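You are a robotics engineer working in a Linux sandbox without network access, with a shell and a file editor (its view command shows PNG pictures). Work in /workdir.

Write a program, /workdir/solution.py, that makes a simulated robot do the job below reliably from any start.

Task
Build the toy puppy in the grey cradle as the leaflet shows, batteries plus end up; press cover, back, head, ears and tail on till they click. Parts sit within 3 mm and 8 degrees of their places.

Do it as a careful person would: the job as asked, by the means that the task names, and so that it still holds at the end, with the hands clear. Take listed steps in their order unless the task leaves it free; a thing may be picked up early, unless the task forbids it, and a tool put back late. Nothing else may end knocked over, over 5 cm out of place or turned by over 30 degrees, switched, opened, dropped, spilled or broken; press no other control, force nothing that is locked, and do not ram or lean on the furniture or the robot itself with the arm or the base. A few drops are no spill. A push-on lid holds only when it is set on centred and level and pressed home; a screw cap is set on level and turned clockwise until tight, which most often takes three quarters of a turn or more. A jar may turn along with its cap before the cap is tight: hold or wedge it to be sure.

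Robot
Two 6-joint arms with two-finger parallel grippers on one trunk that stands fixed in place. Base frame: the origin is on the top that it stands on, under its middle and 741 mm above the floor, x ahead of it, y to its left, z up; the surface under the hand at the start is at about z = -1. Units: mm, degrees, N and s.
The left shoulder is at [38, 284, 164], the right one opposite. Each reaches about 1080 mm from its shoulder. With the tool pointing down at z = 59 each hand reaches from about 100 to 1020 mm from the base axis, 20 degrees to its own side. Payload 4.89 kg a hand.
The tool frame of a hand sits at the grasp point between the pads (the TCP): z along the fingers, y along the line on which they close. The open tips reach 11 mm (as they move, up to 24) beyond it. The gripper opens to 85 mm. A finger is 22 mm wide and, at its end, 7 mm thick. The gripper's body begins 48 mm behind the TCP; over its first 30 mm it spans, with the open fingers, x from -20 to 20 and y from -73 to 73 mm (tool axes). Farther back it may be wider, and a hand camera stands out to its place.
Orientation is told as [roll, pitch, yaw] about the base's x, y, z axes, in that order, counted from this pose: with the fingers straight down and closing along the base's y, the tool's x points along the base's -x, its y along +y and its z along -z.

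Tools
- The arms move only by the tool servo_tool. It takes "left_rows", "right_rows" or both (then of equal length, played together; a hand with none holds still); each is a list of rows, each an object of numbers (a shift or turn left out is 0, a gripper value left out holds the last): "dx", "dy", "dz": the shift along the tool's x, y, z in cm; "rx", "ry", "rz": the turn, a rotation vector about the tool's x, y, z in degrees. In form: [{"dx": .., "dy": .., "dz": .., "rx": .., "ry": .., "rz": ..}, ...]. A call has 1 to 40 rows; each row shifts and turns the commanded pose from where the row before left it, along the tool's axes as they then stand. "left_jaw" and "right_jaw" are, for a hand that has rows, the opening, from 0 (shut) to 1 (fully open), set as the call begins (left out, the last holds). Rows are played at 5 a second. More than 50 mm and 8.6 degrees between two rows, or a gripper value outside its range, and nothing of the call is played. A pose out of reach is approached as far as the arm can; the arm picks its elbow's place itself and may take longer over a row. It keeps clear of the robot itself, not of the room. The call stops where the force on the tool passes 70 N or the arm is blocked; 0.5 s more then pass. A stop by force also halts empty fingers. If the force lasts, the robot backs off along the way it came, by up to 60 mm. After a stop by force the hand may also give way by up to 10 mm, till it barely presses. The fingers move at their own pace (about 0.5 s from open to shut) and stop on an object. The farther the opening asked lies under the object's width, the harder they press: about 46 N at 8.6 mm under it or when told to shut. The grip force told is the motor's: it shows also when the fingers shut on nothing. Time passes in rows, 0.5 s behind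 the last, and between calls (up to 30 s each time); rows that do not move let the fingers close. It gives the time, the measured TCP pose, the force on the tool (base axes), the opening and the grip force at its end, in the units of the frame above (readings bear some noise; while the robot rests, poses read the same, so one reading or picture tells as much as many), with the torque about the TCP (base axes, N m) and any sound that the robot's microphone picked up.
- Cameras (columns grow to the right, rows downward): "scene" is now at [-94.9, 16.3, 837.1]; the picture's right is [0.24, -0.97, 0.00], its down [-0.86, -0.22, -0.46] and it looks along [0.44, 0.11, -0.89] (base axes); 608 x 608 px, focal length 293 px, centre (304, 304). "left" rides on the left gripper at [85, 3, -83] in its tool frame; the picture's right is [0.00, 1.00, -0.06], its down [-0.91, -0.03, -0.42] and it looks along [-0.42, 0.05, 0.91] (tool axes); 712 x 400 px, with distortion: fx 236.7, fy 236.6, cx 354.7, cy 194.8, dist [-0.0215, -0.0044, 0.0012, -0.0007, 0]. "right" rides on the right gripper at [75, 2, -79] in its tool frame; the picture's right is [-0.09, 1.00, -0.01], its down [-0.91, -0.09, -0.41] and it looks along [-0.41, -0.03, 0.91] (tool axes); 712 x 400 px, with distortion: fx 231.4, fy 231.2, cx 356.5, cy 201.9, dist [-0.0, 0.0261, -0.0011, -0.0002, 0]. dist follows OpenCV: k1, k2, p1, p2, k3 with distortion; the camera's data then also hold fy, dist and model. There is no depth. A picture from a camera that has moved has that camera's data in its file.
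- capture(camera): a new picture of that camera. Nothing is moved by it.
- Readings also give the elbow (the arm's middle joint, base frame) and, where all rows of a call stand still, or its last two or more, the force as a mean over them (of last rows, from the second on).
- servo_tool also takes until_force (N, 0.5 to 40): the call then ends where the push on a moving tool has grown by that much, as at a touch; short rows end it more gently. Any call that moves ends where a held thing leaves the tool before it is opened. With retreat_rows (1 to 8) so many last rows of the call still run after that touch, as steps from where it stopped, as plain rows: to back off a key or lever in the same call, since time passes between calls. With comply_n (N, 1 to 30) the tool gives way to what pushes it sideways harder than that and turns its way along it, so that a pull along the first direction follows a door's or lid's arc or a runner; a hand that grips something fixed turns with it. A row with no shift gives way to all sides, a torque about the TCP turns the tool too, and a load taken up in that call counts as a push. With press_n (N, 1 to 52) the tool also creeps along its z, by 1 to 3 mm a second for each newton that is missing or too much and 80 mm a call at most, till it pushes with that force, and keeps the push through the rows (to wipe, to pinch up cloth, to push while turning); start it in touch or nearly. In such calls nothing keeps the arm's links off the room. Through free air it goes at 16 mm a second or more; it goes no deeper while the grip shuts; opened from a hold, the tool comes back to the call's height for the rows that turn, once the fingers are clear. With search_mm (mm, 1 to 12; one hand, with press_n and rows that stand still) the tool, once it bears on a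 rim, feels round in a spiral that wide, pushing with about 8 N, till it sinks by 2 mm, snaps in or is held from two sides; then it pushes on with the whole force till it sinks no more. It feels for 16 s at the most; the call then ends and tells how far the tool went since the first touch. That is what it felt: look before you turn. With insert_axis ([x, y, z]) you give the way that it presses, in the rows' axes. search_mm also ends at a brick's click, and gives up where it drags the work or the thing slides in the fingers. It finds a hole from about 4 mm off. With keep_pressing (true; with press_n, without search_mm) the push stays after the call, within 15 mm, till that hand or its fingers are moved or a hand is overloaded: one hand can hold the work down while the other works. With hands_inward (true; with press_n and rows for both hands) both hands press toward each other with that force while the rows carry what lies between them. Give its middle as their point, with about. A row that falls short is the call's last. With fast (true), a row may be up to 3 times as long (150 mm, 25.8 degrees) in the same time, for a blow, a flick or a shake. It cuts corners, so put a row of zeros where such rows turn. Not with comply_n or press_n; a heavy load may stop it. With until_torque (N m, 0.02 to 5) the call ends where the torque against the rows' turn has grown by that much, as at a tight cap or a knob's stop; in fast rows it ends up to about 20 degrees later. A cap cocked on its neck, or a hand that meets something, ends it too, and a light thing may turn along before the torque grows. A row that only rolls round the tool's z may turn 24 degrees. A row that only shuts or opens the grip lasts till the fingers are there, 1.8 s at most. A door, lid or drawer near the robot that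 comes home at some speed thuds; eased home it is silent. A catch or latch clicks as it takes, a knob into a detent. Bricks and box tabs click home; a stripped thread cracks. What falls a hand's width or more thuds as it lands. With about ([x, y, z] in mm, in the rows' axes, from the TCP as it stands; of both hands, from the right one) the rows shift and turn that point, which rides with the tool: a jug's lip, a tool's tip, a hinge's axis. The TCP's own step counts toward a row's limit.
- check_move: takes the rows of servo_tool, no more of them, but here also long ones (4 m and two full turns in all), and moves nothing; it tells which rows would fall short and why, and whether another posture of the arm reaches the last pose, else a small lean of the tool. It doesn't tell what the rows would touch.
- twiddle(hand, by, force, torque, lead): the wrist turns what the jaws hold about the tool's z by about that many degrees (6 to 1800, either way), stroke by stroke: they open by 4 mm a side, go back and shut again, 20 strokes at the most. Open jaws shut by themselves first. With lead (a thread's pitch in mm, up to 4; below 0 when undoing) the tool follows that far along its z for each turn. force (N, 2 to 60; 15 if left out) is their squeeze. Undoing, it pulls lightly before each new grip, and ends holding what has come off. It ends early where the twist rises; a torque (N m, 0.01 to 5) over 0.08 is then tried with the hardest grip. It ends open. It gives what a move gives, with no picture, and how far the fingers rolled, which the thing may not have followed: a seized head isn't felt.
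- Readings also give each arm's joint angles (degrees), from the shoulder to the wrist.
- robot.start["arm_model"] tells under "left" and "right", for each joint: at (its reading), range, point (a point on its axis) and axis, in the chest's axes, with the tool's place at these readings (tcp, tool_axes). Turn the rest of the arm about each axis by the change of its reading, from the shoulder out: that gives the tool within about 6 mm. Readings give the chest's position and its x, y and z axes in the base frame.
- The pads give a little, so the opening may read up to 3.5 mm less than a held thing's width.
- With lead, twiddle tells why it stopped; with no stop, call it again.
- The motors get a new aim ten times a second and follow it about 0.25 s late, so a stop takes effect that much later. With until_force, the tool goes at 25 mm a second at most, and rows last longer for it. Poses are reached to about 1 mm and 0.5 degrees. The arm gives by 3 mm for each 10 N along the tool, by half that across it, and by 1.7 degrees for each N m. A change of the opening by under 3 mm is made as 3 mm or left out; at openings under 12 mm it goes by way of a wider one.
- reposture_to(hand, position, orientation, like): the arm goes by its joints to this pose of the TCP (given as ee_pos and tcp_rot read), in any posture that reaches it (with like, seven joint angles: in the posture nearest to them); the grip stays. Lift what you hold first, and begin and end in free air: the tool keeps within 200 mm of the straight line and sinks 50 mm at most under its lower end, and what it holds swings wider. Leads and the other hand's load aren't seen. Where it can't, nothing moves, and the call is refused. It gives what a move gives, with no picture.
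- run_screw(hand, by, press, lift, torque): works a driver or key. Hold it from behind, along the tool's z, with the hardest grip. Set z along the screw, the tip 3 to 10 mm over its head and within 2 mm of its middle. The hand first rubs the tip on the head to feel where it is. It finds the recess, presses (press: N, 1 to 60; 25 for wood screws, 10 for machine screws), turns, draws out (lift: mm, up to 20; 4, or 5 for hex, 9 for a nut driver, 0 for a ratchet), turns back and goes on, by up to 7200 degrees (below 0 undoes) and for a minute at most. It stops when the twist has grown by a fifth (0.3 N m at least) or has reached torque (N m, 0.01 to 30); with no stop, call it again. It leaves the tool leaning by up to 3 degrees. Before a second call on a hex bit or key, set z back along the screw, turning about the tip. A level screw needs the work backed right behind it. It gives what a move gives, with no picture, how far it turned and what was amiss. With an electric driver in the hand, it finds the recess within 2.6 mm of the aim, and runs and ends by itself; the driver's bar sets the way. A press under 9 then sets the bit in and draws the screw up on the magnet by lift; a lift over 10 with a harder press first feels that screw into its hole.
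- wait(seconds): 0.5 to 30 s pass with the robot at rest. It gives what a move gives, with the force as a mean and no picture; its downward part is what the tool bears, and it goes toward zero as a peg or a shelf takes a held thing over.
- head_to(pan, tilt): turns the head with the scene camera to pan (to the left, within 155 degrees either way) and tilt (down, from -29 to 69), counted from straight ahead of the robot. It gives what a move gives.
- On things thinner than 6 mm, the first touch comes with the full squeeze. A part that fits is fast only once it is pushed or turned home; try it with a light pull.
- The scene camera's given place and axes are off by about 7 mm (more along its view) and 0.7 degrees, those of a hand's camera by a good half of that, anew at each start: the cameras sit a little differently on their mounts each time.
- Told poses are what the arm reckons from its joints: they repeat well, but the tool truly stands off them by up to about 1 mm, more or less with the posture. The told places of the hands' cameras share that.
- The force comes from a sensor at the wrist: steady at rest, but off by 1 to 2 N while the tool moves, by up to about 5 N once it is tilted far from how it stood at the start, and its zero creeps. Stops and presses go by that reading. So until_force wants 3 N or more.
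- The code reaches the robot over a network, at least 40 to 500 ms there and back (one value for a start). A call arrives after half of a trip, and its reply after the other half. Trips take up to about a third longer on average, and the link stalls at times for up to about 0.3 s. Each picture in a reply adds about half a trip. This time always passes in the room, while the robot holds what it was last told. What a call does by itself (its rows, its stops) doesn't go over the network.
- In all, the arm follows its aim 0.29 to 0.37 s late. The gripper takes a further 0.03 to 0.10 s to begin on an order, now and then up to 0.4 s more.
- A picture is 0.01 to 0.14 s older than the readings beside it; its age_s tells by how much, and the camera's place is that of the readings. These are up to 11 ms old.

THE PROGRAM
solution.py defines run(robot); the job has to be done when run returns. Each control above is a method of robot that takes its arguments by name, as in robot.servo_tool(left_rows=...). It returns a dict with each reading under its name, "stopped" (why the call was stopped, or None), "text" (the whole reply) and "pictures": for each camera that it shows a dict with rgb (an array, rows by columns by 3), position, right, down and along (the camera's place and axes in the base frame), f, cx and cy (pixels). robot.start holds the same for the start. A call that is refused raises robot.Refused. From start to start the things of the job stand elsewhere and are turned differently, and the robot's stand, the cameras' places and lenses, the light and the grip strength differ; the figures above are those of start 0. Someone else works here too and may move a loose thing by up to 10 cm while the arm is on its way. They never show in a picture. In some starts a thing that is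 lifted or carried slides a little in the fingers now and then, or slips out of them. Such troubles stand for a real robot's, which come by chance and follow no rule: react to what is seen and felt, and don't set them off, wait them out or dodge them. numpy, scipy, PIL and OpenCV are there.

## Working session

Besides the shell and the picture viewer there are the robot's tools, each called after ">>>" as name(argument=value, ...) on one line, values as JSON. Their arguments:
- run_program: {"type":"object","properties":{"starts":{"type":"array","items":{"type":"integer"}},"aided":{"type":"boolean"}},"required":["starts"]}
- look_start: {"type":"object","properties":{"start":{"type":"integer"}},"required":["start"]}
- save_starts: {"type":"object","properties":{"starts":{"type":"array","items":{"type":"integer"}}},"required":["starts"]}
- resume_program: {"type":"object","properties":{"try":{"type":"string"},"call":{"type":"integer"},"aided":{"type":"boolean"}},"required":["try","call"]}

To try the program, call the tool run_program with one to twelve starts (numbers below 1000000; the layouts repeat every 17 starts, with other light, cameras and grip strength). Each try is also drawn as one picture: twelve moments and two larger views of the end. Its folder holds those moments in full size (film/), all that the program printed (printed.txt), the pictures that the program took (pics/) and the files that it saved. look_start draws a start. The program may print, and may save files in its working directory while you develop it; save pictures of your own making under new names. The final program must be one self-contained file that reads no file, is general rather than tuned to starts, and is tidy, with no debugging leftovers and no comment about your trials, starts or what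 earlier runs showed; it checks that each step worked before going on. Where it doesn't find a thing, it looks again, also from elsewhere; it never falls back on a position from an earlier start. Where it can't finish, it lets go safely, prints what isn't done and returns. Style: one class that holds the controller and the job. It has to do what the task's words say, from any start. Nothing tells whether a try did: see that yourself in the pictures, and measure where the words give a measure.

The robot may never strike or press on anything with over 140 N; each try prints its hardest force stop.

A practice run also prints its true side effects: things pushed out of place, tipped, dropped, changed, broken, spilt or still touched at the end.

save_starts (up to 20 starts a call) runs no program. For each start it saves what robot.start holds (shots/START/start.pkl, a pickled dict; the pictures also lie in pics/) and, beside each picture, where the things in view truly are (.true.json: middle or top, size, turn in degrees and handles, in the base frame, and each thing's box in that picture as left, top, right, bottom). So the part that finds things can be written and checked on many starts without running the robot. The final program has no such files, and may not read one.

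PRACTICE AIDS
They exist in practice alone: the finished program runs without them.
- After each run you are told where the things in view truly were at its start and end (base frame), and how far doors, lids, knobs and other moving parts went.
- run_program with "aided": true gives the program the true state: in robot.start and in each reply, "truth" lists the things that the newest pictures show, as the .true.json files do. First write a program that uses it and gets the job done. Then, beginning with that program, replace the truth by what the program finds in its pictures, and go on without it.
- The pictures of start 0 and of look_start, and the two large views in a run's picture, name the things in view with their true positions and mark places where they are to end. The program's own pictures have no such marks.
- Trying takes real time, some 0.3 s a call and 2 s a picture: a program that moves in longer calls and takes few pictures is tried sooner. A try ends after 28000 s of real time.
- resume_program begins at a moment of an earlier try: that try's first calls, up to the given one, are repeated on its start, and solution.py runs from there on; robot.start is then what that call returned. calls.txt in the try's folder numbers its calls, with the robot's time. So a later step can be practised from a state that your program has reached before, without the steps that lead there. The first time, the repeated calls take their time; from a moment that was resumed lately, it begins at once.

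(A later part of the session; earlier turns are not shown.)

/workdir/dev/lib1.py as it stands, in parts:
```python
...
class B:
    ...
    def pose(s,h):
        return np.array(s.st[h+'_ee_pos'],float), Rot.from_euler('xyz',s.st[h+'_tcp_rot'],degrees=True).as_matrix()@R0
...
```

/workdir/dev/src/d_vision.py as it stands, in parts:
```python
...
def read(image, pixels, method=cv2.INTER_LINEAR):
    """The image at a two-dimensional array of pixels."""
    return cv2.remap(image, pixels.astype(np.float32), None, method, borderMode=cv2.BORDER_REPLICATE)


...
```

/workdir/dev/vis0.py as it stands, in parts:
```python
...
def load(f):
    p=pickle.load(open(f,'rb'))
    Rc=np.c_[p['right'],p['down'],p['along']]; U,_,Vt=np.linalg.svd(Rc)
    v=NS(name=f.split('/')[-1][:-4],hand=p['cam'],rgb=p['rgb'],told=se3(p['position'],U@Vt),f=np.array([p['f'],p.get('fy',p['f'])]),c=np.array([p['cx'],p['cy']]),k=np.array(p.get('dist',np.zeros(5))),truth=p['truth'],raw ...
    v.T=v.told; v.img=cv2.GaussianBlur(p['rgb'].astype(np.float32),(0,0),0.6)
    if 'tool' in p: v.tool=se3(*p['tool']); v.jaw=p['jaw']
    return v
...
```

View /tmp/o.png

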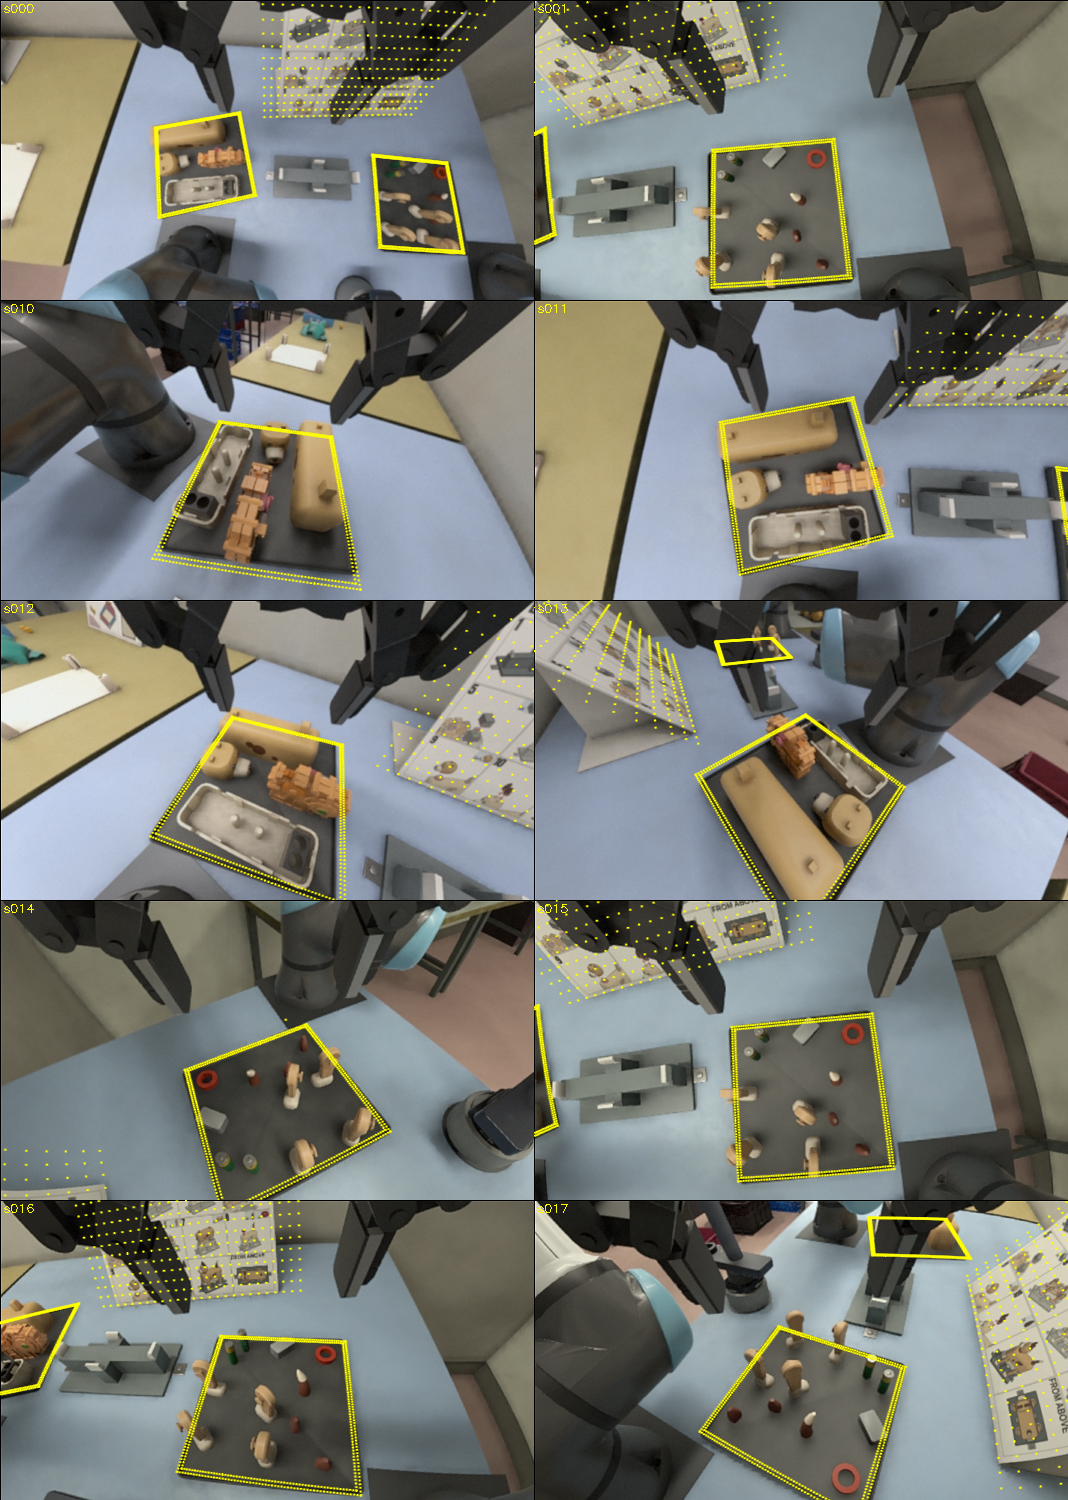

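>>> run_program(starts=[0,1,2,3,4,5,6,7,8,9,10,11], aided=true)

```text
start 0: the program ran to its end; ended at 106 s after 43 calls; force stops 0; side effects: none; picture: runs/012_start0/film.png
truly, at the start (base frame, mm): belly shell middle [232.0, 371.0, 23.0], turned -77.0 degrees; tested gearbox middle [334.0, 317.0, 41.0], turned 20.0 degrees; green battery middle [435.0, -95.0, 27.0], turned 139.0 degrees; green battery middle [464.0, -125.0, 27.0], turned -83.0 degrees; left leg middle [285.0, -132.0, 40.0], turned 111.0 degrees; left leg middle [295.0, -203.0, 40.0], turned 118.0 degrees; right leg middle [348.0, -90.0, 40.0], turned 12.0 degrees; right leg middle [363.0, -178.0, 40.0], turned -113.0 degrees; red collar middle [442.0, -252.0, 8.0], turned 98.0 degrees; battery cover middle [432.0, -200.0, 13.0], turned 13.0 degrees; back shell middle [394.0, 412.0, 44.0], turned 112.0 degrees; puppy head middle [289.0, 448.0, 28.0], turned -28.0 degrees; brown ear middle [286.0, -241.0, 18.0], turned -28.0 degrees; brown ear middle [331.0, -273.0, 18.0], turned -121.0 degrees; puppy tail middle [377.0, -268.0, 26.0], turned 137.0 degrees; puppy leaflet middle [636.0, 19.0, 127.0], turned -92.0 degrees
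truly, at the end (base frame, mm): belly shell middle [232.0, 371.0, 23.0], turned -77.0 degrees; tested gearbox middle [334.0, 317.0, 41.0], turned 20.0 degrees; green battery middle [435.0, -95.0, 27.0], turned 139.0 degrees; green battery middle [464.0, -125.0, 27.0], turned -83.0 degrees; left leg middle [285.0, -132.0, 40.0], turned 111.0 degrees; left leg middle [295.0, -203.0, 40.0], turned 118.0 degrees; right leg middle [348.0, -90.0, 40.0], turned 12.0 degrees; right leg middle [363.0, -178.0, 40.0], turned -113.0 degrees; red collar middle [442.0, -252.0, 8.0], turned 98.0 degrees; battery cover middle [432.0, -200.0, 13.0], turned 13.0 degrees; back shell middle [394.0, 412.0, 44.0], turned 112.0 degrees; puppy head middle [289.0, 448.0, 28.0], turned -28.0 degrees; brown ear middle [286.0, -241.0, 18.0], turned -28.0 degrees; brown ear middle [331.0, -273.0, 18.0], turned -121.0 degrees; puppy tail middle [377.0, -268.0, 26.0], turned 137.0 degrees; limb tray middle [365.0, -190.0, 6.0], turned -85.0 degrees

start 1: the program ran to its end; ended at 97 s after 42 calls; force stops 0; side effects: none; picture: runs/012_start1/film.png
truly, at the start (base frame, mm): belly shell middle [315.0, 422.0, 18.0], turned 58.0 degrees; tested gearbox middle [356.0, 340.0, 38.0], turned 169.0 degrees; green battery middle [360.0, -125.0, 23.0], turned 165.0 degrees; green battery middle [348.0, -183.0, 23.0], turned -156.0 degrees; left leg middle [308.0, -260.0, 37.0], turned -135.0 degrees; left leg middle [246.0, -320.0, 37.0], turned 14.0 degrees; right leg middle [266.0, -213.0, 37.0], turned -23.0 degrees; right leg middle [204.0, -250.0, 37.0], turned 124.0 degrees; red collar middle [469.0, -262.0, 1.0], turned 176.0 degrees; battery cover middle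 [387.0, -205.0, 6.0], turned -102.0 degrees; back shell middle [452.0, 329.0, 41.0], turned 54.0 degrees; puppy head middle [437.0, 431.0, 24.0], turned -153.0 degrees; brown ear middle [301.0, -392.0, 12.0], turned 79.0 degrees; brown ear middle [372.0, -341.0, 12.0], turned 34.0 degrees; puppy tail middle [380.0, -292.0, 21.0], turned -118.0 degrees; body tray middle [383.0, 376.0, -2.0], turned -124.0 degrees
truly, at the end (base frame, mm): belly shell middle [315.0, 422.0, 18.0], turned 58.0 degrees; tested gearbox middle [356.0, 340.0, 38.0], turned 169.0 degrees; green battery middle [360.0, -125.0, 23.0], turned 165.0 degrees; green battery middle [348.0, -183.0, 23.0], turned -156.0 degrees; left leg middle [308.0, -260.0, 37.0], turned -135.0 degrees; left leg middle [246.0, -320.0, 37.0], turned 14.0 degrees; right leg middle [266.0, -213.0, 37.0], turned -23.0 degrees; right leg middle [204.0, -250.0, 37.0], turned 124.0 degrees; red collar middle [469.0, -262.0, 1.0], turned 176.0 degrees; battery cover middle [387.0, -205.0, 6.0], turned -102.0 degrees; back shell middle [452.0, 329.0, 41.0], turned 54.0 degrees; puppy head middle [437.0, 431.0, 24.0], turned -153.0 degrees; brown ear middle [301.0, -392.0, 12.0], turned 79.0 degrees; brown ear middle [372.0, -341.0, 12.0], turned 34.0 degrees; puppy tail middle [380.0, -292.0, 21.0], turned -118.0 degrees; limb tray middle [332.0, -268.0, -2.0], turned -48.0 degrees

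start 2: the program ran to its end; ended at 121 s after 42 calls; force stops 0; side effects: none; picture: runs/012_start2/film.png
truly, at the start (base frame, mm): belly shell middle [217.0, 340.0, 15.0], turned 90.0 degrees; tested gearbox middle [311.0, 245.0, 34.0], turned 3.0 degrees; green battery middle [444.0, -174.0, 19.0], turned 83.0 degrees; green battery middle [447.0, -212.0, 19.0], turned 99.0 degrees; left leg middle [234.0, -211.0, 33.0], turned 142.0 degrees; left leg middle [271.0, -279.0, 33.0], turned -2.0 degrees; right leg middle [319.0, -197.0, 33.0], turned -179.0 degrees; right leg middle [322.0, -281.0, 33.0], turned -168.0 degrees; red collar middle [429.0, -348.0, 0.0], turned -133.0 degrees; battery cover middle [440.0, -279.0, 5.0], turned -67.0 degrees; back shell middle [384.0, 331.0, 36.0], turned 79.0 degrees; puppy head middle [303.0, 408.0, 20.0], turned 115.0 degrees; brown ear middle [250.0, -349.0, 9.0], turned 20.0 degrees; brown ear middle [286.0, -347.0, 9.0], turned -91.0 degrees; puppy tail middle [380.0, -364.0, 18.0], turned -22.0 degrees; puppy leaflet middle [632.0, 5.0, 132.0], turned -79.0 degrees
truly, at the end (base frame, mm): belly shell middle [217.0, 340.0, 15.0], turned 90.0 degrees; tested gearbox middle [311.0, 245.0, 34.0], turned 3.0 degrees; green battery middle [444.0, -174.0, 19.0], turned 83.0 degrees; green battery middle [447.0, -212.0, 19.0], turned 99.0 degrees; left leg middle [234.0, -211.0, 33.0], turned 142.0 degrees; left leg middle [271.0, -279.0, 33.0], turned -2.0 degrees; right leg middle [319.0, -197.0, 33.0], turned -179.0 degrees; right leg middle [322.0, -281.0, 33.0], turned -168.0 degrees; red collar middle [429.0, -348.0, 0.0], turned -133.0 degrees; battery cover middle [440.0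, -279.0, 5.0], turned -67.0 degrees; back shell middle [384.0, 331.0, 36.0], turned 79.0 degrees; puppy head middle [303.0, 408.0, 20.0], turned 115.0 degrees; brown ear middle [250.0, -349.0, 9.0], turned 20.0 degrees; brown ear middle [286.0, -347.0, 9.0], turned -91.0 degrees; puppy tail middle [380.0, -364.0, 18.0], turned -22.0 degrees; limb tray middle [340.0, -284.0, -3.0], turned -86.0 degrees

start 3: the program ran to its end; ended at 114 s after 42 calls; force stops 0; side effects: none; picture: runs/012_start3/film.png
truly, at the start (base frame, mm): belly shell middle [278.0, 450.0, 23.0], turned 82.0 degrees; tested gearbox middle [337.0, 361.0, 42.0], turned -19.0 degrees; green battery middle [387.0, -126.0, 28.0], turned -164.0 degrees; green battery middle [374.0, -167.0, 28.0], turned 42.0 degrees; left leg middle [302.0, -225.0, 41.0], turned -179.0 degrees; left leg middle [243.0, -231.0, 41.0], turned 42.0 degrees; right leg middle [298.0, -152.0, 41.0], turned 151.0 degrees; right leg middle [206.0, -171.0, 41.0], turned 49.0 degrees; red collar middle [407.0, -295.0, 8.0], turned 78.0 degrees; battery cover middle [394.0, -235.0, 13.0], turned 131.0 degrees; back shell middle [427.0, 384.0, 44.0], turned -103.0 degrees; puppy head middle [357.0, 466.0, 29.0], turned -66.0 degrees; brown ear middle [203.0, -305.0, 18.0], turned 72.0 degrees; brown ear middle [249.0, -282.0, 18.0], turned 135.0 degrees; puppy tail middle [319.0, -310.0, 26.0], turned 73.0 degrees; puppy leaflet middle [625.0, 32.0, 136.0], turned -100.0 degrees
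truly, at the end (base frame, mm): belly shell middle [278.0, 450.0, 23.0], turned 82.0 degrees; tested gearbox middle [337.0, 361.0, 42.0], turned -19.0 degrees; green battery middle [387.0, -126.0, 28.0], turned -164.0 degrees; green battery middle [374.0, -167.0, 28.0], turned 42.0 degrees; left leg middle [302.0, -225.0, 41.0], turned -179.0 degrees; left leg middle [243.0, -231.0, 41.0], turned 42.0 degrees; right leg middle [298.0, -152.0, 41.0], turned 151.0 degrees; right leg middle [206.0, -171.0, 41.0], turned 49.0 degrees; red collar middle [407.0, -295.0, 8.0], turned 78.0 degrees; battery cover middle [394.0, -235.0, 13.0], turned 131.0 degrees; back shell middle [427.0, 384.0, 44.0], turned -103.0 degrees; puppy head middle [357.0, 466.0, 29.0], turned -66.0 degrees; brown ear middle [203.0, -305.0, 18.0], turned 72.0 degrees; brown ear middle [249.0, -282.0, 18.0], turned 135.0 degrees; puppy tail middle [319.0, -310.0, 26.0], turned 73.0 degrees; limb tray middle [294.0, -230.0, 5.0], turned -82.0 degrees

start 4: the program ran to its end; ended at 100 s after 42 calls; force stops 0; side effects: none; picture: runs/012_start4/film.png
truly, at the start (base frame, mm): belly shell middle [274.0, -425.0, 20.0], turned 89.0 degrees; tested gearbox middle [346.0, -484.0, 39.0], turned 3.0 degrees; green battery middle [295.0, 347.0, 25.0], turned 55.0 degrees; green battery middle [319.0, 300.0, 25.0], turned -136.0 degrees; left leg middle [189.0, 196.0, 38.0], turned 113.0 degrees; right leg middle [216.0, 293.0, 38.0], turned 92.0 degrees; right leg middle [246.0, 240.0, 38.0], turned 146.0 degrees; red collar middle [380.0, 163.0, 5.0], turned -148.0 degrees; battery cover middle [349.0, 220.0, 10.0], turned 69.0 degrees; back shell middle [429.0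, -412.0, 42.0], turned -95.0 degrees; puppy head middle [357.0, -350.0, 26.0], turned -105.0 degrees; brown ear middle [203.0, 107.0, 15.0], turned -22.0 degrees; brown ear middle [268.0, 140.0, 15.0], turned -125.0 degrees; puppy tail middle [309.0, 190.0, 23.0], turned -117.0 degrees; puppy leaflet middle [625.0, 39.0, 119.0], turned -91.0 degrees; limb tray middle [263.0, 222.0, 3.0], turned -72.0 degrees
truly, at the end (base frame, mm): belly shell middle [274.0, -425.0, 20.0], turned 89.0 degrees; tested gearbox middle [346.0, -484.0, 39.0], turned 3.0 degrees; green battery middle [295.0, 347.0, 25.0], turned 55.0 degrees; green battery middle [319.0, 300.0, 25.0], turned -136.0 degrees; left leg middle [163.0, 284.0, 38.0], turned -171.0 degrees; left leg middle [189.0, 196.0, 38.0], turned 113.0 degrees; right leg middle [216.0, 293.0, 38.0], turned 92.0 degrees; right leg middle [246.0, 240.0, 38.0], turned 146.0 degrees; red collar middle [380.0, 163.0, 5.0], turned -148.0 degrees; battery cover middle [349.0, 220.0, 10.0], turned 69.0 degrees; back shell middle [429.0, -412.0, 42.0], turned -95.0 degrees; puppy head middle [357.0, -350.0, 26.0], turned -105.0 degrees; brown ear middle [203.0, 107.0, 15.0], turned -22.0 degrees; brown ear middle [268.0, 140.0, 15.0], turned -125.0 degrees; puppy tail middle [309.0, 190.0, 23.0], turned -117.0 degrees; body tray middle [348.0, -426.0, 3.0], turned -89.0 degrees

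start 5: the program ran to its end; ended at 99 s after 42 calls; force stops 0; side effects: none; picture: runs/012_start5/film.png
truly, at the start (base frame, mm): belly shell middle [229.0, 354.0, 20.0], turned 81.0 degrees; tested gearbox middle [303.0, 288.0, 39.0], turned 165.0 degrees; green battery middle [433.0, -120.0, 24.0], turned 35.0 degrees; green battery middle [437.0, -163.0, 24.0], turned 139.0 degrees; left leg middle [371.0, -181.0, 38.0], turned -134.0 degrees; left leg middle [282.0, -219.0, 38.0], turned 147.0 degrees; right leg middle [368.0, -121.0, 38.0], turned 9.0 degrees; right leg middle [297.0, -122.0, 38.0], turned -121.0 degrees; red collar middle [443.0, -301.0, 4.0], turned -118.0 degrees; battery cover middle [451.0, -215.0, 9.0], turned -11.0 degrees; back shell middle [384.0, 325.0, 42.0], turned -93.0 degrees; puppy head middle [315.0, 399.0, 25.0], turned 87.0 degrees; brown ear middle [288.0, -279.0, 14.0], turned -21.0 degrees; brown ear middle [353.0, -267.0, 14.0], turned -56.0 degrees; puppy tail middle [394.0, -263.0, 23.0], turned -83.0 degrees; puppy leaflet middle [620.0, 35.0, 118.0], turned -87.0 degrees
truly, at the end (base frame, mm): belly shell middle [229.0, 354.0, 20.0], turned 81.0 degrees; tested gearbox middle [303.0, 288.0, 39.0], turned 165.0 degrees; green battery middle [433.0, -120.0, 24.0], turned 35.0 degrees; green battery middle [437.0, -163.0, 24.0], turned 139.0 degrees; left leg middle [371.0, -181.0, 38.0], turned -134.0 degrees; left leg middle [282.0, -219.0, 38.0], turned 147.0 degrees; right leg middle [368.0, -121.0, 38.0], turned 9.0 degrees; right leg middle [297.0, -122.0, 38.0], turned -121.0 degrees; red collar middle [443.0, -301.0, 4.0], turned -118.0 degrees; battery cover middle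 [451.0, -215.0, 9.0], turned -11.0 degrees; back shell middle [384.0, 325.0, 42.0], turned -93.0 degrees; puppy head middle [315.0, 399.0, 25.0], turned 87.0 degrees; brown ear middle [288.0, -279.0, 14.0], turned -21.0 degrees; brown ear middle [353.0, -267.0, 14.0], turned -56.0 degrees; puppy tail middle [394.0, -263.0, 23.0], turned -83.0 degrees; limb tray middle [367.0, -213.0, 1.0], turned -88.0 degrees

start 6: the program ran to its end; ended at 100 s after 42 calls; force stops 0; side effects: none; picture: runs/012_start6/film.png
truly, at the start (base frame, mm): belly shell middle [233.0, -436.0, 23.0], turned 108.0 degrees; tested gearbox middle [320.0, -467.0, 42.0], turned 10.0 degrees; green battery middle [304.0, 257.0, 28.0], turned -75.0 degrees; green battery middle [329.0, 212.0, 28.0], turned 153.0 degrees; left leg middle [149.0, 210.0, 41.0], turned 98.0 degrees; left leg middle [242.0, 171.0, 41.0], turned -25.0 degrees; right leg middle [219.0, 249.0, 41.0], turned -155.0 degrees; right leg middle [186.0, 113.0, 41.0], turned -59.0 degrees; red collar middle [391.0, 113.0, 7.0], turned -160.0 degrees; battery cover middle [367.0, 175.0, 12.0], turned 47.0 degrees; back shell middle [388.0, -412.0, 45.0], turned 95.0 degrees; puppy head middle [286.0, -335.0, 29.0], turned 161.0 degrees; brown ear middle [194.0, 38.0, 17.0], turned -137.0 degrees; brown ear middle [232.0, 64.0, 17.0], turned 154.0 degrees; puppy tail middle [300.0, 93.0, 26.0], turned 55.0 degrees; puppy leaflet middle [634.0, -121.0, 123.0], turned -90.0 degrees
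truly, at the end (base frame, mm): belly shell middle [233.0, -436.0, 23.0], turned 108.0 degrees; tested gearbox middle [320.0, -467.0, 42.0], turned 10.0 degrees; green battery middle [304.0, 257.0, 28.0], turned -75.0 degrees; green battery middle [329.0, 212.0, 28.0], turned 153.0 degrees; left leg middle [149.0, 210.0, 41.0], turned 98.0 degrees; left leg middle [242.0, 171.0, 41.0], turned -25.0 degrees; right leg middle [219.0, 249.0, 41.0], turned -155.0 degrees; right leg middle [186.0, 113.0, 41.0], turned -59.0 degrees; red collar middle [391.0, 113.0, 7.0], turned -160.0 degrees; battery cover middle [367.0, 175.0, 12.0], turned 47.0 degrees; back shell middle [388.0, -412.0, 45.0], turned 95.0 degrees; puppy head middle [286.0, -335.0, 29.0], turned 161.0 degrees; brown ear middle [194.0, 38.0, 17.0], turned -137.0 degrees; brown ear middle [232.0, 64.0, 17.0], turned 154.0 degrees; puppy tail middle [300.0, 93.0, 26.0], turned 55.0 degrees; body tray middle [303.0, -422.0, 5.0], turned -83.0 degrees

start 7: the program ran to its end; ended at 103 s after 42 calls; force stops 0; side effects: none; picture: runs/012_start7/film.png
truly, at the start (base frame, mm): belly shell middle [115.0, -205.0, 20.0], turned 97.0 degrees; tested gearbox middle [218.0, -258.0, 40.0], turned 11.0 degrees; green battery middle [423.0, 536.0, 25.0], turned -116.0 degrees; green battery middle [433.0, 454.0, 25.0], turned 12.0 degrees; left leg middle [262.0, 515.0, 39.0], turned -28.0 degrees; left leg middle [235.0, 463.0, 39.0], turned 74.0 degrees; right leg middle [335.0, 520.0, 39.0], turned -51.0 degrees; right leg middle [342.0, 434.0, 39.0], turned 9.0 degrees; red collar middle [424.0, 335.0, 3.0], turned -149.0 degrees; battery cover middle [415.0, 410.0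, 9.0], turned -136.0 degrees; back shell middle [322.0, -191.0, 43.0], turned 88.0 degrees; puppy head middle [210.0, -121.0, 26.0], turned -82.0 degrees; brown ear middle [255.0, 361.0, 14.0], turned -172.0 degrees; brown ear middle [300.0, 375.0, 14.0], turned -176.0 degrees; puppy tail middle [345.0, 366.0, 23.0], turned 164.0 degrees; toy bed middle [259.0, 1038.0, 15.0], turned -92.0 degrees
truly, at the end (base frame, mm): belly shell middle [115.0, -205.0, 20.0], turned 97.0 degrees; tested gearbox middle [218.0, -258.0, 40.0], turned 11.0 degrees; green battery middle [423.0, 536.0, 25.0], turned -116.0 degrees; green battery middle [433.0, 454.0, 25.0], turned 12.0 degrees; left leg middle [262.0, 515.0, 39.0], turned -28.0 degrees; left leg middle [235.0, 463.0, 39.0], turned 74.0 degrees; right leg middle [335.0, 520.0, 39.0], turned -51.0 degrees; right leg middle [342.0, 434.0, 39.0], turned 9.0 degrees; red collar middle [424.0, 335.0, 3.0], turned -149.0 degrees; battery cover middle [415.0, 410.0, 9.0], turned -136.0 degrees; back shell middle [322.0, -191.0, 43.0], turned 88.0 degrees; puppy head middle [210.0, -121.0, 26.0], turned -82.0 degrees; brown ear middle [255.0, 361.0, 14.0], turned -172.0 degrees; brown ear middle [300.0, 375.0, 14.0], turned -176.0 degrees; puppy tail middle [345.0, 366.0, 23.0], turned 164.0 degrees; body tray middle [217.0, -191.0, 0.0], turned -88.0 degrees

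start 8: the program ran to its end; ended at 106 s after 45 calls; force stops 0; side effects: none; picture: runs/012_start8/film.png
truly, at the start (base frame, mm): belly shell middle [249.0, -395.0, 21.0], turned 88.0 degrees; tested gearbox middle [337.0, -462.0, 41.0], turned -33.0 degrees; green battery middle [436.0, 298.0, 26.0], turned -48.0 degrees; green battery middle [397.0, 226.0, 26.0], turned -57.0 degrees; left leg middle [313.0, 254.0, 39.0], turned -9.0 degrees; left leg middle [351.0, 297.0, 39.0], turned 35.0 degrees; right leg middle [273.0, 286.0, 39.0], turned -112.0 degrees; right leg middle [305.0, 359.0, 39.0], turned -180.0 degrees; red collar middle [357.0, 106.0, 5.0], turned 68.0 degrees; battery cover middle [412.0, 181.0, 10.0], turned -102.0 degrees; back shell middle [421.0, -414.0, 43.0], turned 83.0 degrees; puppy head middle [331.0, -329.0, 27.0], turned 124.0 degrees; brown ear middle [201.0, 254.0, 15.0], turned -144.0 degrees; brown ear middle [263.0, 192.0, 15.0], turned 178.0 degrees; puppy tail middle [303.0, 159.0, 24.0], turned -75.0 degrees; puppy leaflet middle [614.0, -204.0, 124.0], turned -83.0 degrees
truly, at the end (base frame, mm): belly shell middle [249.0, -395.0, 21.0], turned 88.0 degrees; tested gearbox middle [337.0, -462.0, 41.0], turned -33.0 degrees; green battery middle [436.0, 298.0, 26.0], turned -48.0 degrees; green battery middle [397.0, 226.0, 26.0], turned -57.0 degrees; left leg middle [313.0, 254.0, 39.0], turned -9.0 degrees; left leg middle [351.0, 297.0, 39.0], turned 35.0 degrees; right leg middle [273.0, 286.0, 39.0], turned -112.0 degrees; right leg middle [305.0, 359.0, 39.0], turned -180.0 degrees; red collar middle [357.0, 106.0, 5.0], turned 68.0 degrees; battery cover middle [412.0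, 181.0, 10.0], turned -102.0 degrees; back shell middle [421.0, -414.0, 43.0], turned 83.0 degrees; puppy head middle [331.0, -329.0, 27.0], turned 124.0 degrees; brown ear middle [201.0, 254.0, 15.0], turned -144.0 degrees; brown ear middle [263.0, 192.0, 15.0], turned 178.0 degrees; puppy tail middle [303.0, 159.0, 24.0], turned -75.0 degrees; body tray middle [337.0, -407.0, 3.0], turned -95.0 degrees

start 9: the program ran to its end; ended at 101 s after 42 calls; force stops 0; side effects: none; picture: runs/012_start9/film.png
truly, at the start (base frame, mm): belly shell middle [262.0, 311.0, 21.0], turned 102.0 degrees; tested gearbox middle [361.0, 249.0, 38.0], turned -128.0 degrees; green battery middle [425.0, -113.0, 25.0], turned 135.0 degrees; green battery middle [419.0, -164.0, 25.0], turned -140.0 degrees; left leg middle [345.0, -115.0, 37.0], turned 142.0 degrees; left leg middle [325.0, -218.0, 37.0], turned 69.0 degrees; right leg middle [247.0, -152.0, 37.0], turned -139.0 degrees; right leg middle [228.0, -219.0, 37.0], turned 131.0 degrees; red collar middle [423.0, -307.0, 6.0], turned -89.0 degrees; battery cover middle [445.0, -234.0, 11.0], turned -144.0 degrees; back shell middle [411.0, 352.0, 41.0], turned 107.0 degrees; puppy head middle [316.0, 420.0, 26.0], turned 172.0 degrees; brown ear middle [214.0, -284.0, 16.0], turned -165.0 degrees; brown ear middle [312.0, -260.0, 16.0], turned 7.0 degrees; puppy tail middle [364.0, -265.0, 24.0], turned 52.0 degrees; puppy leaflet middle [608.0, -94.0, 121.0], turned -85.0 degrees
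truly, at the end (base frame, mm): belly shell middle [262.0, 311.0, 21.0], turned 102.0 degrees; tested gearbox middle [361.0, 249.0, 38.0], turned -128.0 degrees; green battery middle [425.0, -113.0, 25.0], turned 135.0 degrees; green battery middle [419.0, -164.0, 25.0], turned -140.0 degrees; left leg middle [345.0, -115.0, 37.0], turned 142.0 degrees; left leg middle [325.0, -218.0, 37.0], turned 69.0 degrees; right leg middle [247.0, -152.0, 37.0], turned -139.0 degrees; right leg middle [228.0, -219.0, 37.0], turned 131.0 degrees; red collar middle [423.0, -307.0, 6.0], turned -89.0 degrees; battery cover middle [445.0, -234.0, 11.0], turned -144.0 degrees; back shell middle [411.0, 352.0, 41.0], turned 107.0 degrees; puppy head middle [316.0, 420.0, 26.0], turned 172.0 degrees; brown ear middle [214.0, -284.0, 16.0], turned -165.0 degrees; brown ear middle [312.0, -260.0, 16.0], turned 7.0 degrees; puppy tail middle [364.0, -265.0, 24.0], turned 52.0 degrees; limb tray middle [338.0, -223.0, 4.0], turned -90.0 degrees

start 10: the program ran to its end; ended at 111 s after 44 calls; force stops 0; side effects: none; picture: runs/012_start10/film.png
truly, at the start (base frame, mm): belly shell middle [149.0, 191.0, 18.0], turned 90.0 degrees; tested gearbox middle [247.0, 161.0, 38.0], turned -144.0 degrees; green battery middle [459.0, -337.0, 23.0], turned -142.0 degrees; green battery middle [423.0, -380.0, 23.0], turned -106.0 degrees; left leg middle [352.0, -384.0, 37.0], turned -102.0 degrees; left leg middle [228.0, -358.0, 37.0], turned 144.0 degrees; right leg middle [378.0, -307.0, 37.0], turned -79.0 degrees; right leg middle [281.0, -292.0, 37.0], turned -86.0 degrees; red collar middle [364.0, -501.0, 1.0], turned 17.0 degrees; battery cover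 middle [418.0, -438.0, 7.0], turned 99.0 degrees; back shell middle [337.0, 202.0, 41.0], turned 103.0 degrees; puppy head middle [243.0, 294.0, 24.0], turned -154.0 degrees; brown ear middle [209.0, -429.0, 12.0], turned 9.0 degrees; brown ear middle [254.0, -458.0, 12.0], turned 6.0 degrees; puppy tail middle [323.0, -460.0, 21.0], turned -69.0 degrees; puppy leaflet middle [632.0, -135.0, 129.0], turned -90.0 degrees
truly, at the end (base frame, mm): belly shell middle [149.0, 191.0, 18.0], turned 90.0 degrees; tested gearbox middle [247.0, 161.0, 38.0], turned -144.0 degrees; green battery middle [459.0, -337.0, 23.0], turned -142.0 degrees; green battery middle [423.0, -380.0, 23.0], turned -106.0 degrees; left leg middle [352.0, -384.0, 37.0], turned -102.0 degrees; left leg middle [228.0, -358.0, 37.0], turned 144.0 degrees; right leg middle [378.0, -307.0, 37.0], turned -79.0 degrees; right leg middle [281.0, -292.0, 37.0], turned -86.0 degrees; red collar middle [364.0, -501.0, 1.0], turned 17.0 degrees; battery cover middle [418.0, -438.0, 7.0], turned 99.0 degrees; back shell middle [337.0, 202.0, 41.0], turned 103.0 degrees; puppy head middle [243.0, 294.0, 24.0], turned -154.0 degrees; brown ear middle [209.0, -429.0, 12.0], turned 9.0 degrees; brown ear middle [254.0, -458.0, 12.0], turned 6.0 degrees; puppy tail middle [323.0, -460.0, 21.0], turned -69.0 degrees; limb tray middle [328.0, -397.0, -2.0], turned -114.0 degrees

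start 11: the program ran to its end; ended at 100 s after 42 calls; force stops 0; side effects: none; picture: runs/012_start11/film.png
truly, at the start (base frame, mm): belly shell middle [233.0, 258.0, 18.0], turned 96.0 degrees; tested gearbox middle [305.0, 186.0, 36.0], turned -166.0 degrees; green battery middle [431.0, -182.0, 23.0], turned 83.0 degrees; green battery middle [403.0, -237.0, 23.0], turned -136.0 degrees; left leg middle [334.0, -271.0, 35.0], turned -162.0 degrees; left leg middle [338.0, -223.0, 35.0], turned 107.0 degrees; right leg middle [261.0, -220.0, 35.0], turned -69.0 degrees; right leg middle [249.0, -305.0, 35.0], turned -96.0 degrees; red collar middle [412.0, -384.0, 4.0], turned -176.0 degrees; battery cover middle [399.0, -304.0, 8.0], turned 41.0 degrees; back shell middle [388.0, 237.0, 39.0], turned 75.0 degrees; puppy head middle [315.0, 299.0, 23.0], turned -123.0 degrees; brown ear middle [231.0, -375.0, 13.0], turned -44.0 degrees; brown ear middle [321.0, -338.0, 13.0], turned -37.0 degrees; puppy tail middle [364.0, -369.0, 21.0], turned -100.0 degrees; puppy leaflet middle [616.0, 85.0, 134.0], turned -83.0 degrees
truly, at the end (base frame, mm): belly shell middle [233.0, 258.0, 18.0], turned 96.0 degrees; tested gearbox middle [305.0, 186.0, 36.0], turned -166.0 degrees; green battery middle [431.0, -182.0, 23.0], turned 83.0 degrees; green battery middle [403.0, -237.0, 23.0], turned -136.0 degrees; left leg middle [334.0, -271.0, 35.0], turned -162.0 degrees; left leg middle [338.0, -223.0, 35.0], turned 107.0 degrees; right leg middle [261.0, -220.0, 35.0], turned -69.0 degrees; right leg middle [249.0, -305.0, 35.0], turned -96.0 degrees; red collar middle [412.0, -384.0, 4.0], turned -176.0 degrees; battery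 cover middle [399.0, -304.0, 8.0], turned 41.0 degrees; back shell middle [388.0, 237.0, 39.0], turned 75.0 degrees; puppy head middle [315.0, 299.0, 23.0], turned -123.0 degrees; brown ear middle [231.0, -375.0, 13.0], turned -44.0 degrees; brown ear middle [321.0, -338.0, 13.0], turned -37.0 degrees; puppy tail middle [364.0, -369.0, 21.0], turned -100.0 degrees; limb tray middle [331.0, -291.0, 2.0], turned -92.0 degrees
```

```bash
cd /workdir && for d in runs/012_start*; do echo $d; grep -E "^(calib|scale|tray)" $d/log.txt | cut -c1-170 | tr '\n' ' '; echo; grep NOT $d/log.txt | cut -c1-150; done; cat > /tmp/v.py <<'E'
exec(open('dev/off.py').read())
for d in sorted(glob.glob('runs/01[12]_start*')):
    st=pickle.load(open(d+'/state.pk','rb'))
    tr={}
    for f in sorted(glob.glob(d+'/s*.pkl')):
        for t in pickle.load(open(f,'rb'))['truth']: tr[t['name']]=t
    c=[t for n,t in tr.items() if 'cradle' in n]
    print(d, round(st['scale']*170,1), tr['belly shell']['size'][0], 'table',round(st['table'],1), tr['limb tray']['foot_top_z'], tr['belly shell']['foot_top_z'], st['cradle'].pose[:3,3], c and c[0]['centre'], [(t.pose[:2,3].round(),t.half*2) for t in st['trays']], [(tr[n]['centre'][:2],tr[n]['size'][:2]) for n in ('limb tray','body tray')])
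E
python3 /tmp/v.py | sed 's/array//g'
```

```text
runs/012_start0
calib 10 0.5266662607575046 [-0.32 -0.7   3.48  0.03 -0.01  0.11 -0.26 -0.07  0.95 -0.65  0.28  0.16 -0.04 -0.09  0.53 -0.13 -0.25  0.12  0.41] slack 0.12541476531064127  scale 164.19238706697854 [303.3  78.8   6.4] [ 0.  -0.  88.5] {'left': 236.7, 'right': 231.4} tray 4 tray 4 
   #30 t75 l 9 [288.5 384.6 217.3] lean [ -2.3 -12.8] yaw -10.0 err [4.2 0.6 0.1] F [1.2 0.6 0.1] w 76.3  NOT  {'left hand out of reach, approached as
runs/012_start1
calib 10 0.5985140986391561 [ 3.12 -1.7   3.62  0.05 -0.02 -0.36 -1.69 -3.88 -2.36  3.76  0.17 -0.3   0.35  0.26 -0.13 -0.2  -0.08  0.17 -0.15] slack 0.15689391369125294  scale 184.15012995658654 [332.   65.5  -0.7] [ 0.  -0.1 83.8] {'left': 212.0, 'right': 189.3} tray 4 tray 4 
   #25 t60 r 21 [ 400. -560.  360.] lean [0. 0.] yaw 0.0 err [0.9 1.4 3.3] F [ 0.18 -0.52 -0.07] w 76.0  NOT  {"right joints allow a turn about the to
runs/012_start10
calib 10 0.5176742602981619 [-1.16 -1.16 -5.14  0.05  0.03  0.   -0.67  0.3   0.45  0.01 -0.17 -0.    0.04  0.16 -0.    7.46  0.06 -0.08 -0.03] slack 0.11172387201150744  scale 183.1642940595795 [310.4 -81.2  -0.5] [ 0.1 -0.  91.7] {'left': 183.4, 'right': 239.0} tray 4 tray 4 
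   #16 t43 l 22 [400. 560. 360.] lean [0. 0.] yaw 0.0 err [ 0.2 -0.7  2.7] F [-0.14  0.65  0.44] w 76.4  NOT  {"left joints allow a turn about the too
   #25 t67 r 18 [ 400. -560.  360.] lean [0. 0.] yaw 0.0 err [-2.5 -1.1 -0.6] F [-0.1  -0.4   0.57] w 76.4  NOT  {"right joints allow a turn about the
   #39 t102 r 9 [ 291.3 -401.5  212.8] lean [  2.3 -12.8] yaw 10.0 err [ 9.6  0.6 -0.6] F [-0.1  0.2  1.2] w 76.4  NOT  {'right hand out of reach, app
   #40 t103 r 7 [ 295.9 -414.1  212.8] lean [  6.5 -11.3] yaw 30.0 err [ 5.  13.1 -0.7] F [ 0.3 -0.4  1.9] w 76.4  NOT  {'right hand out of reach, app
runs/012_start11
calib 10 0.5548000529366981 [-1.87 13.57 12.49 -0.03  0.02  0.15 -4.99  0.29 -0.75  9.38 -0.07 -0.26 -0.28  0.74  0.48 -5.37  0.47 -0.59 -0.03] slack 0.10402915100496 [-0 scale 160.37954816010264 [311.5  -6.9   1.3] [ 0.   0.  96.5] {'left': 260.3, 'right': 203.9} tray 4 tray 4 
   #7 t16 r 14 [ 400. -560.  360.] lean [0. 0.] yaw 0.0 err [ 1.4 -0.1 -3.2] F [0.22 0.13 0.42] w 76.5  NOT  {"right joints allow a turn about the too
runs/012_start2
calib 10 0.5151866309674303 [ 1.96  1.58 -0.56  0.02 -0.02 -0.1  -0.2   0.42 -0.24  0.26 -0.29 -0.47  0.08  0.52 -0.32  0.7  -0.07 -0.3  -0.1 ] slack 0.1337398237763696 [ scale 167.70673521555068 [321.8  23.2  -2.7] [-0.  -0.  95.6] {'left': 224.7, 'right': 189.2} tray 4 tray 4 
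   #7 t19 r 14 [ 400. -560.  360.] lean [0. 0.] yaw 0.0 err [-0.8 -0.6 -3.1] F [-0.07 -0.1  -0.18] w 76.2  NOT  {"right joints allow a turn about the 
runs/012_start3
calib 10 0.6045838053787136 [ 1.33  1.99 -5.26 -0.02 -0.   -0.02  0.44  0.36 -0.62  0.5  -0.5  -0.18 -0.15  0.03  0.72 -0.14  0.26 -0.07  0.02] slack 0.17896755175105253  scale 167.81172278980014 [334.2 109.5   6.9] [-0.  0. 88.] {'left': 173.7, 'right': 193.2} tray 4 tray 4 
runs/012_start4
calib 10 0.5594192208496057 [ 4.02  1.8  -2.32  0.01 -0.01 -0.08  1.14  0.25 -0.21  0.36 -0.3  -0.08 -0.04  0.27  0.66 -5.96  0.23 -0.3   0.12] slack 0.09135311562794007  scale 167.4168246112224 [310.3 -84.    2.7] [-0.  -0.  95.6] {'left': 166.8, 'right': 218.6} tray 4 tray 4 
   #16 t37 l 22 [400. 560. 360.] lean [0. 0.] yaw 0.0 err [-2.  -0.6  2.7] F [-0.05  0.24  0.07] w 76.4  NOT  {"left joints allow a turn about the too
runs/012_start5
calib 10 0.6056068235346008 [ 0.37 -1.   -9.68  0.01 -0.   -0.28  0.04  0.18  0.78  6.27 -0.05 -0.17  0.43  0.76  0.66 10.89  0.06 -0.26  0.34] slack 0.1146304730544745 [ scale 176.7047844979917 [272.9  57.8   2.3] [ 0.  -0.  96.8] {'left': 197.7, 'right': 197.4} tray 4 tray 4 
runs/012_start6
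calib 10 0.5341821036097563 [ 0.34  2.25  3.68 -0.09 -0.01  0.25 -0.53  0.03 -0.45  0.32  0.13  0.12 -0.2   0.59 -0.8   0.14 -0.56 -0.52  0.07] slack 0.0519414101355435 [ scale 173.12334294895592 [ 308.9 -134.9    5.2] [-0.1  0.1 86.5] {'left': 267.3, 'right': 189.9} tray 4 tray 4 
runs/012_start7
calib 10 0.49608477213951424 [-3.89  1.71  0.27 -0.07  0.01  0.48  0.02  0.23 -0.56  0.15 -0.2  -0.12 -0.23  0.27 -0.88 -0.29 -0.1   0.13 -0.49] slack 0.07601298004498247 scale 180.6654802349293 [291.4 125.8   1.8] [-0.   0.1 88. ] {'left': 215.1, 'right': 212.7} tray 4 tray 4 
runs/012_start8
calib 10 0.578405232260336 [ 0.02  0.38  3.35 -0.03 -0.01 -0.98 -0.35  0.52  1.    0.35  0.14 -0.1   0.33  0.48 -0.12 -0.14 -0.15 -0.33  0.02] slack 0.18573033805304798 [ scale 173.90473759382306 [325.7 -83.3   3.7] [-0.   0.  91.3] {'left': 192.0, 'right': 249.4} tray 4 tray 4 
   #39 t96 r 9 [ 297.2 -415.   228. ] lean [  2.3 -12.8] yaw 10.0 err [10.   0.6 -0.3] F [ 1.1 -0.4 -0.5] w 76.0  NOT  {'right hand out of reach, appr
   #40 t98 r 7 [ 302.5 -429.5  228. ] lean [  6.5 -11.3] yaw 30.0 err [ 3.9 14.1 -0.3] F [ 0.9  0.  -0.2] w 76.0  NOT  {'right hand out of reach, appr
   #41 t99 r 7 [ 297.2 -399.6  228. ] lean [ -2.3 -12.8] yaw -10.0 err [  9.1 -14.8   0.5] F [ 0.6 -1.   0.1] w 76.0  NOT  {'right hand out of reach, 
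runs/012_start9
calib 10 0.5775311977083368 [ 1.85 -1.09 -2.77 -0.01 -0.01  0.04  0.36  0.06 -0.16  0.07 -0.06 -0.12 -0.1   1.    0.6   0.82  0.3  -0.63  0.09] slack 0.056118902219972386 scale 158.41133971305928 [300.1  26.2   4.3] [-0.  -0.  91.5] {'left': 258.2, 'right': 181.5} tray 4 tray 4 
runs/011_start16 181.2 181.0 table -0.2 [-2.0, 11.0] [2.0, 46.0] [292.27 121.97   6.18] [] [(([309., 435.]), ([259., 258.])), (([ 250., -187.]), ([255., 246.]))] [([251.0, -185.0], [252.0, 261.0]), ([304.0, 443.0], [252.0, 261.0])]
runs/012_start0 164.2 164.0 table 0.6 [-1.0, 12.0] [3.0, 43.0] [303.3   78.81   6.44] [] [(([325., 378.]), ([258., 237.])), (([ 364., -190.]), ([244., 233.]))] [([365.0, -190.0], [240.0, 249.0]), ([319.0, 375.0], [240.0, 249.0])]
runs/012_start1 184.2 184.0 table -7.2 [-8.0, 4.0] [-4.0, 40.0] [331.98  65.54  -0.72] [] [(([381., 371.]), ([261., 260.])), (([ 334., -265.]), ([262., 249.]))] [([332.0, -268.0], [254.0, 264.0]), ([383.0, 376.0], [254.0, 264.0])]
runs/012_start10 183.2 183.0 table -7.0 [-8.0, 5.0] [-4.0, 40.0] [310.36 -81.23  -0.51] [] [(([248., 202.]), ([278., 274.])), (([ 329., -395.]), ([264., 276.]))] [([328.0, -397.0], [270.0, 281.0]), ([247.0, 205.0], [270.0, 281.0])]
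runs/012_start11 160.4 160.0 table -4.3 [-5.0, 8.0] [-1.0, 38.0] [311.5   -6.91   1.34] [] [(([318., 248.]), ([250., 241.])), (([ 331., -292.]), ([239., 249.]))] [([331.0, -291.0], [244.0, 253.0]), ([317.0, 248.0], [244.0, 253.0])]
runs/012_start2 167.7 167.0 table -8.6 [-9.0, 4.0] [-5.0, 35.0] [321.78  23.23  -2.65] [] [(([310., 319.]), ([278., 278.])), (([ 339., -285.]), ([280., 268.]))] [([340.0, -284.0], [272.0, 283.0]), ([310.0, 324.0], [272.0, 283.0])]
runs/012_start3 167.8 168.0 table 1.0 [-1.0, 11.0] [3.0, 43.0] [334.16 109.52   6.9 ] [] [(([343., 404.]), ([250., 249.])), (([ 294., -230.]), ([247., 238.]))] [([294.0, -230.0], [243.0, 252.0]), ([344.0, 413.0], [243.0, 252.0])]
runs/012_start4 167.4 167.0 table -3.2 [-4.0, 9.0] [0.0, 41.0] [310.34 -83.99   2.74] [] [(([264., 219.]), ([266., 262.])), (([ 350., -426.]), ([267., 256.]))] [([263.0, 222.0], [259.0, 269.0]), ([348.0, -426.0], [259.0, 269.0])]
runs/012_start5 176.7 176.0 table -3.9 [-5.0, 7.0] [-2.0, 41.0] [272.91  57.78   2.32] [] [(([308., 342.]), ([238., 250.])), (([ 368., -213.]), ([247., 237.]))] [([367.0, -213.0], [242.0, 252.0]), ([307.0, 343.0], [242.0, 252.0])]
runs/012_start6 173.1 173.0 table -0.9 [-2.0, 11.0] [2.0, 44.0] [ 308.94 -134.86    5.24] [] [(([258., 149.]), ([267., 257.])), (([ 304., -422.]), ([269., 257.]))] [([259.0, 150.0], [261.0, 271.0]), ([303.0, -422.0], [261.0, 271.0])]
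runs/012_start7 180.7 181.0 table -4.5 [-6.0, 7.0] [-2.0, 42.0] [291.37 125.84   1.83] [] [(([342., 424.]), ([284., 281.])), (([ 220., -192.]), ([287., 273.]))] [([343.0, 433.0], [277.0, 288.0]), ([217.0, -191.0], [277.0, 288.0])]
runs/012_start8 173.9 174.0 table -2.4 [-4.0, 9.0] [0.0, 42.0] [325.73 -83.31   3.7 ] [] [(([322., 241.]), ([253., 264.])), (([ 341., -407.]), ([255., 270.]))] [([321.0, 242.0], [258.0, 268.0]), ([337.0, -407.0], [258.0, 268.0])]
runs/012_start9 158.4 158.0 table -1.3 [-2.0, 11.0] [2.0, 40.0] [300.12  26.17   4.32] [] [(([341., 323.]), ([265., 264.])), (([ 338., -223.]), ([264., 254.]))] [([338.0, -223.0], [259.0, 269.0]), ([340.0, 327.0], [259.0, 269.0])]
```

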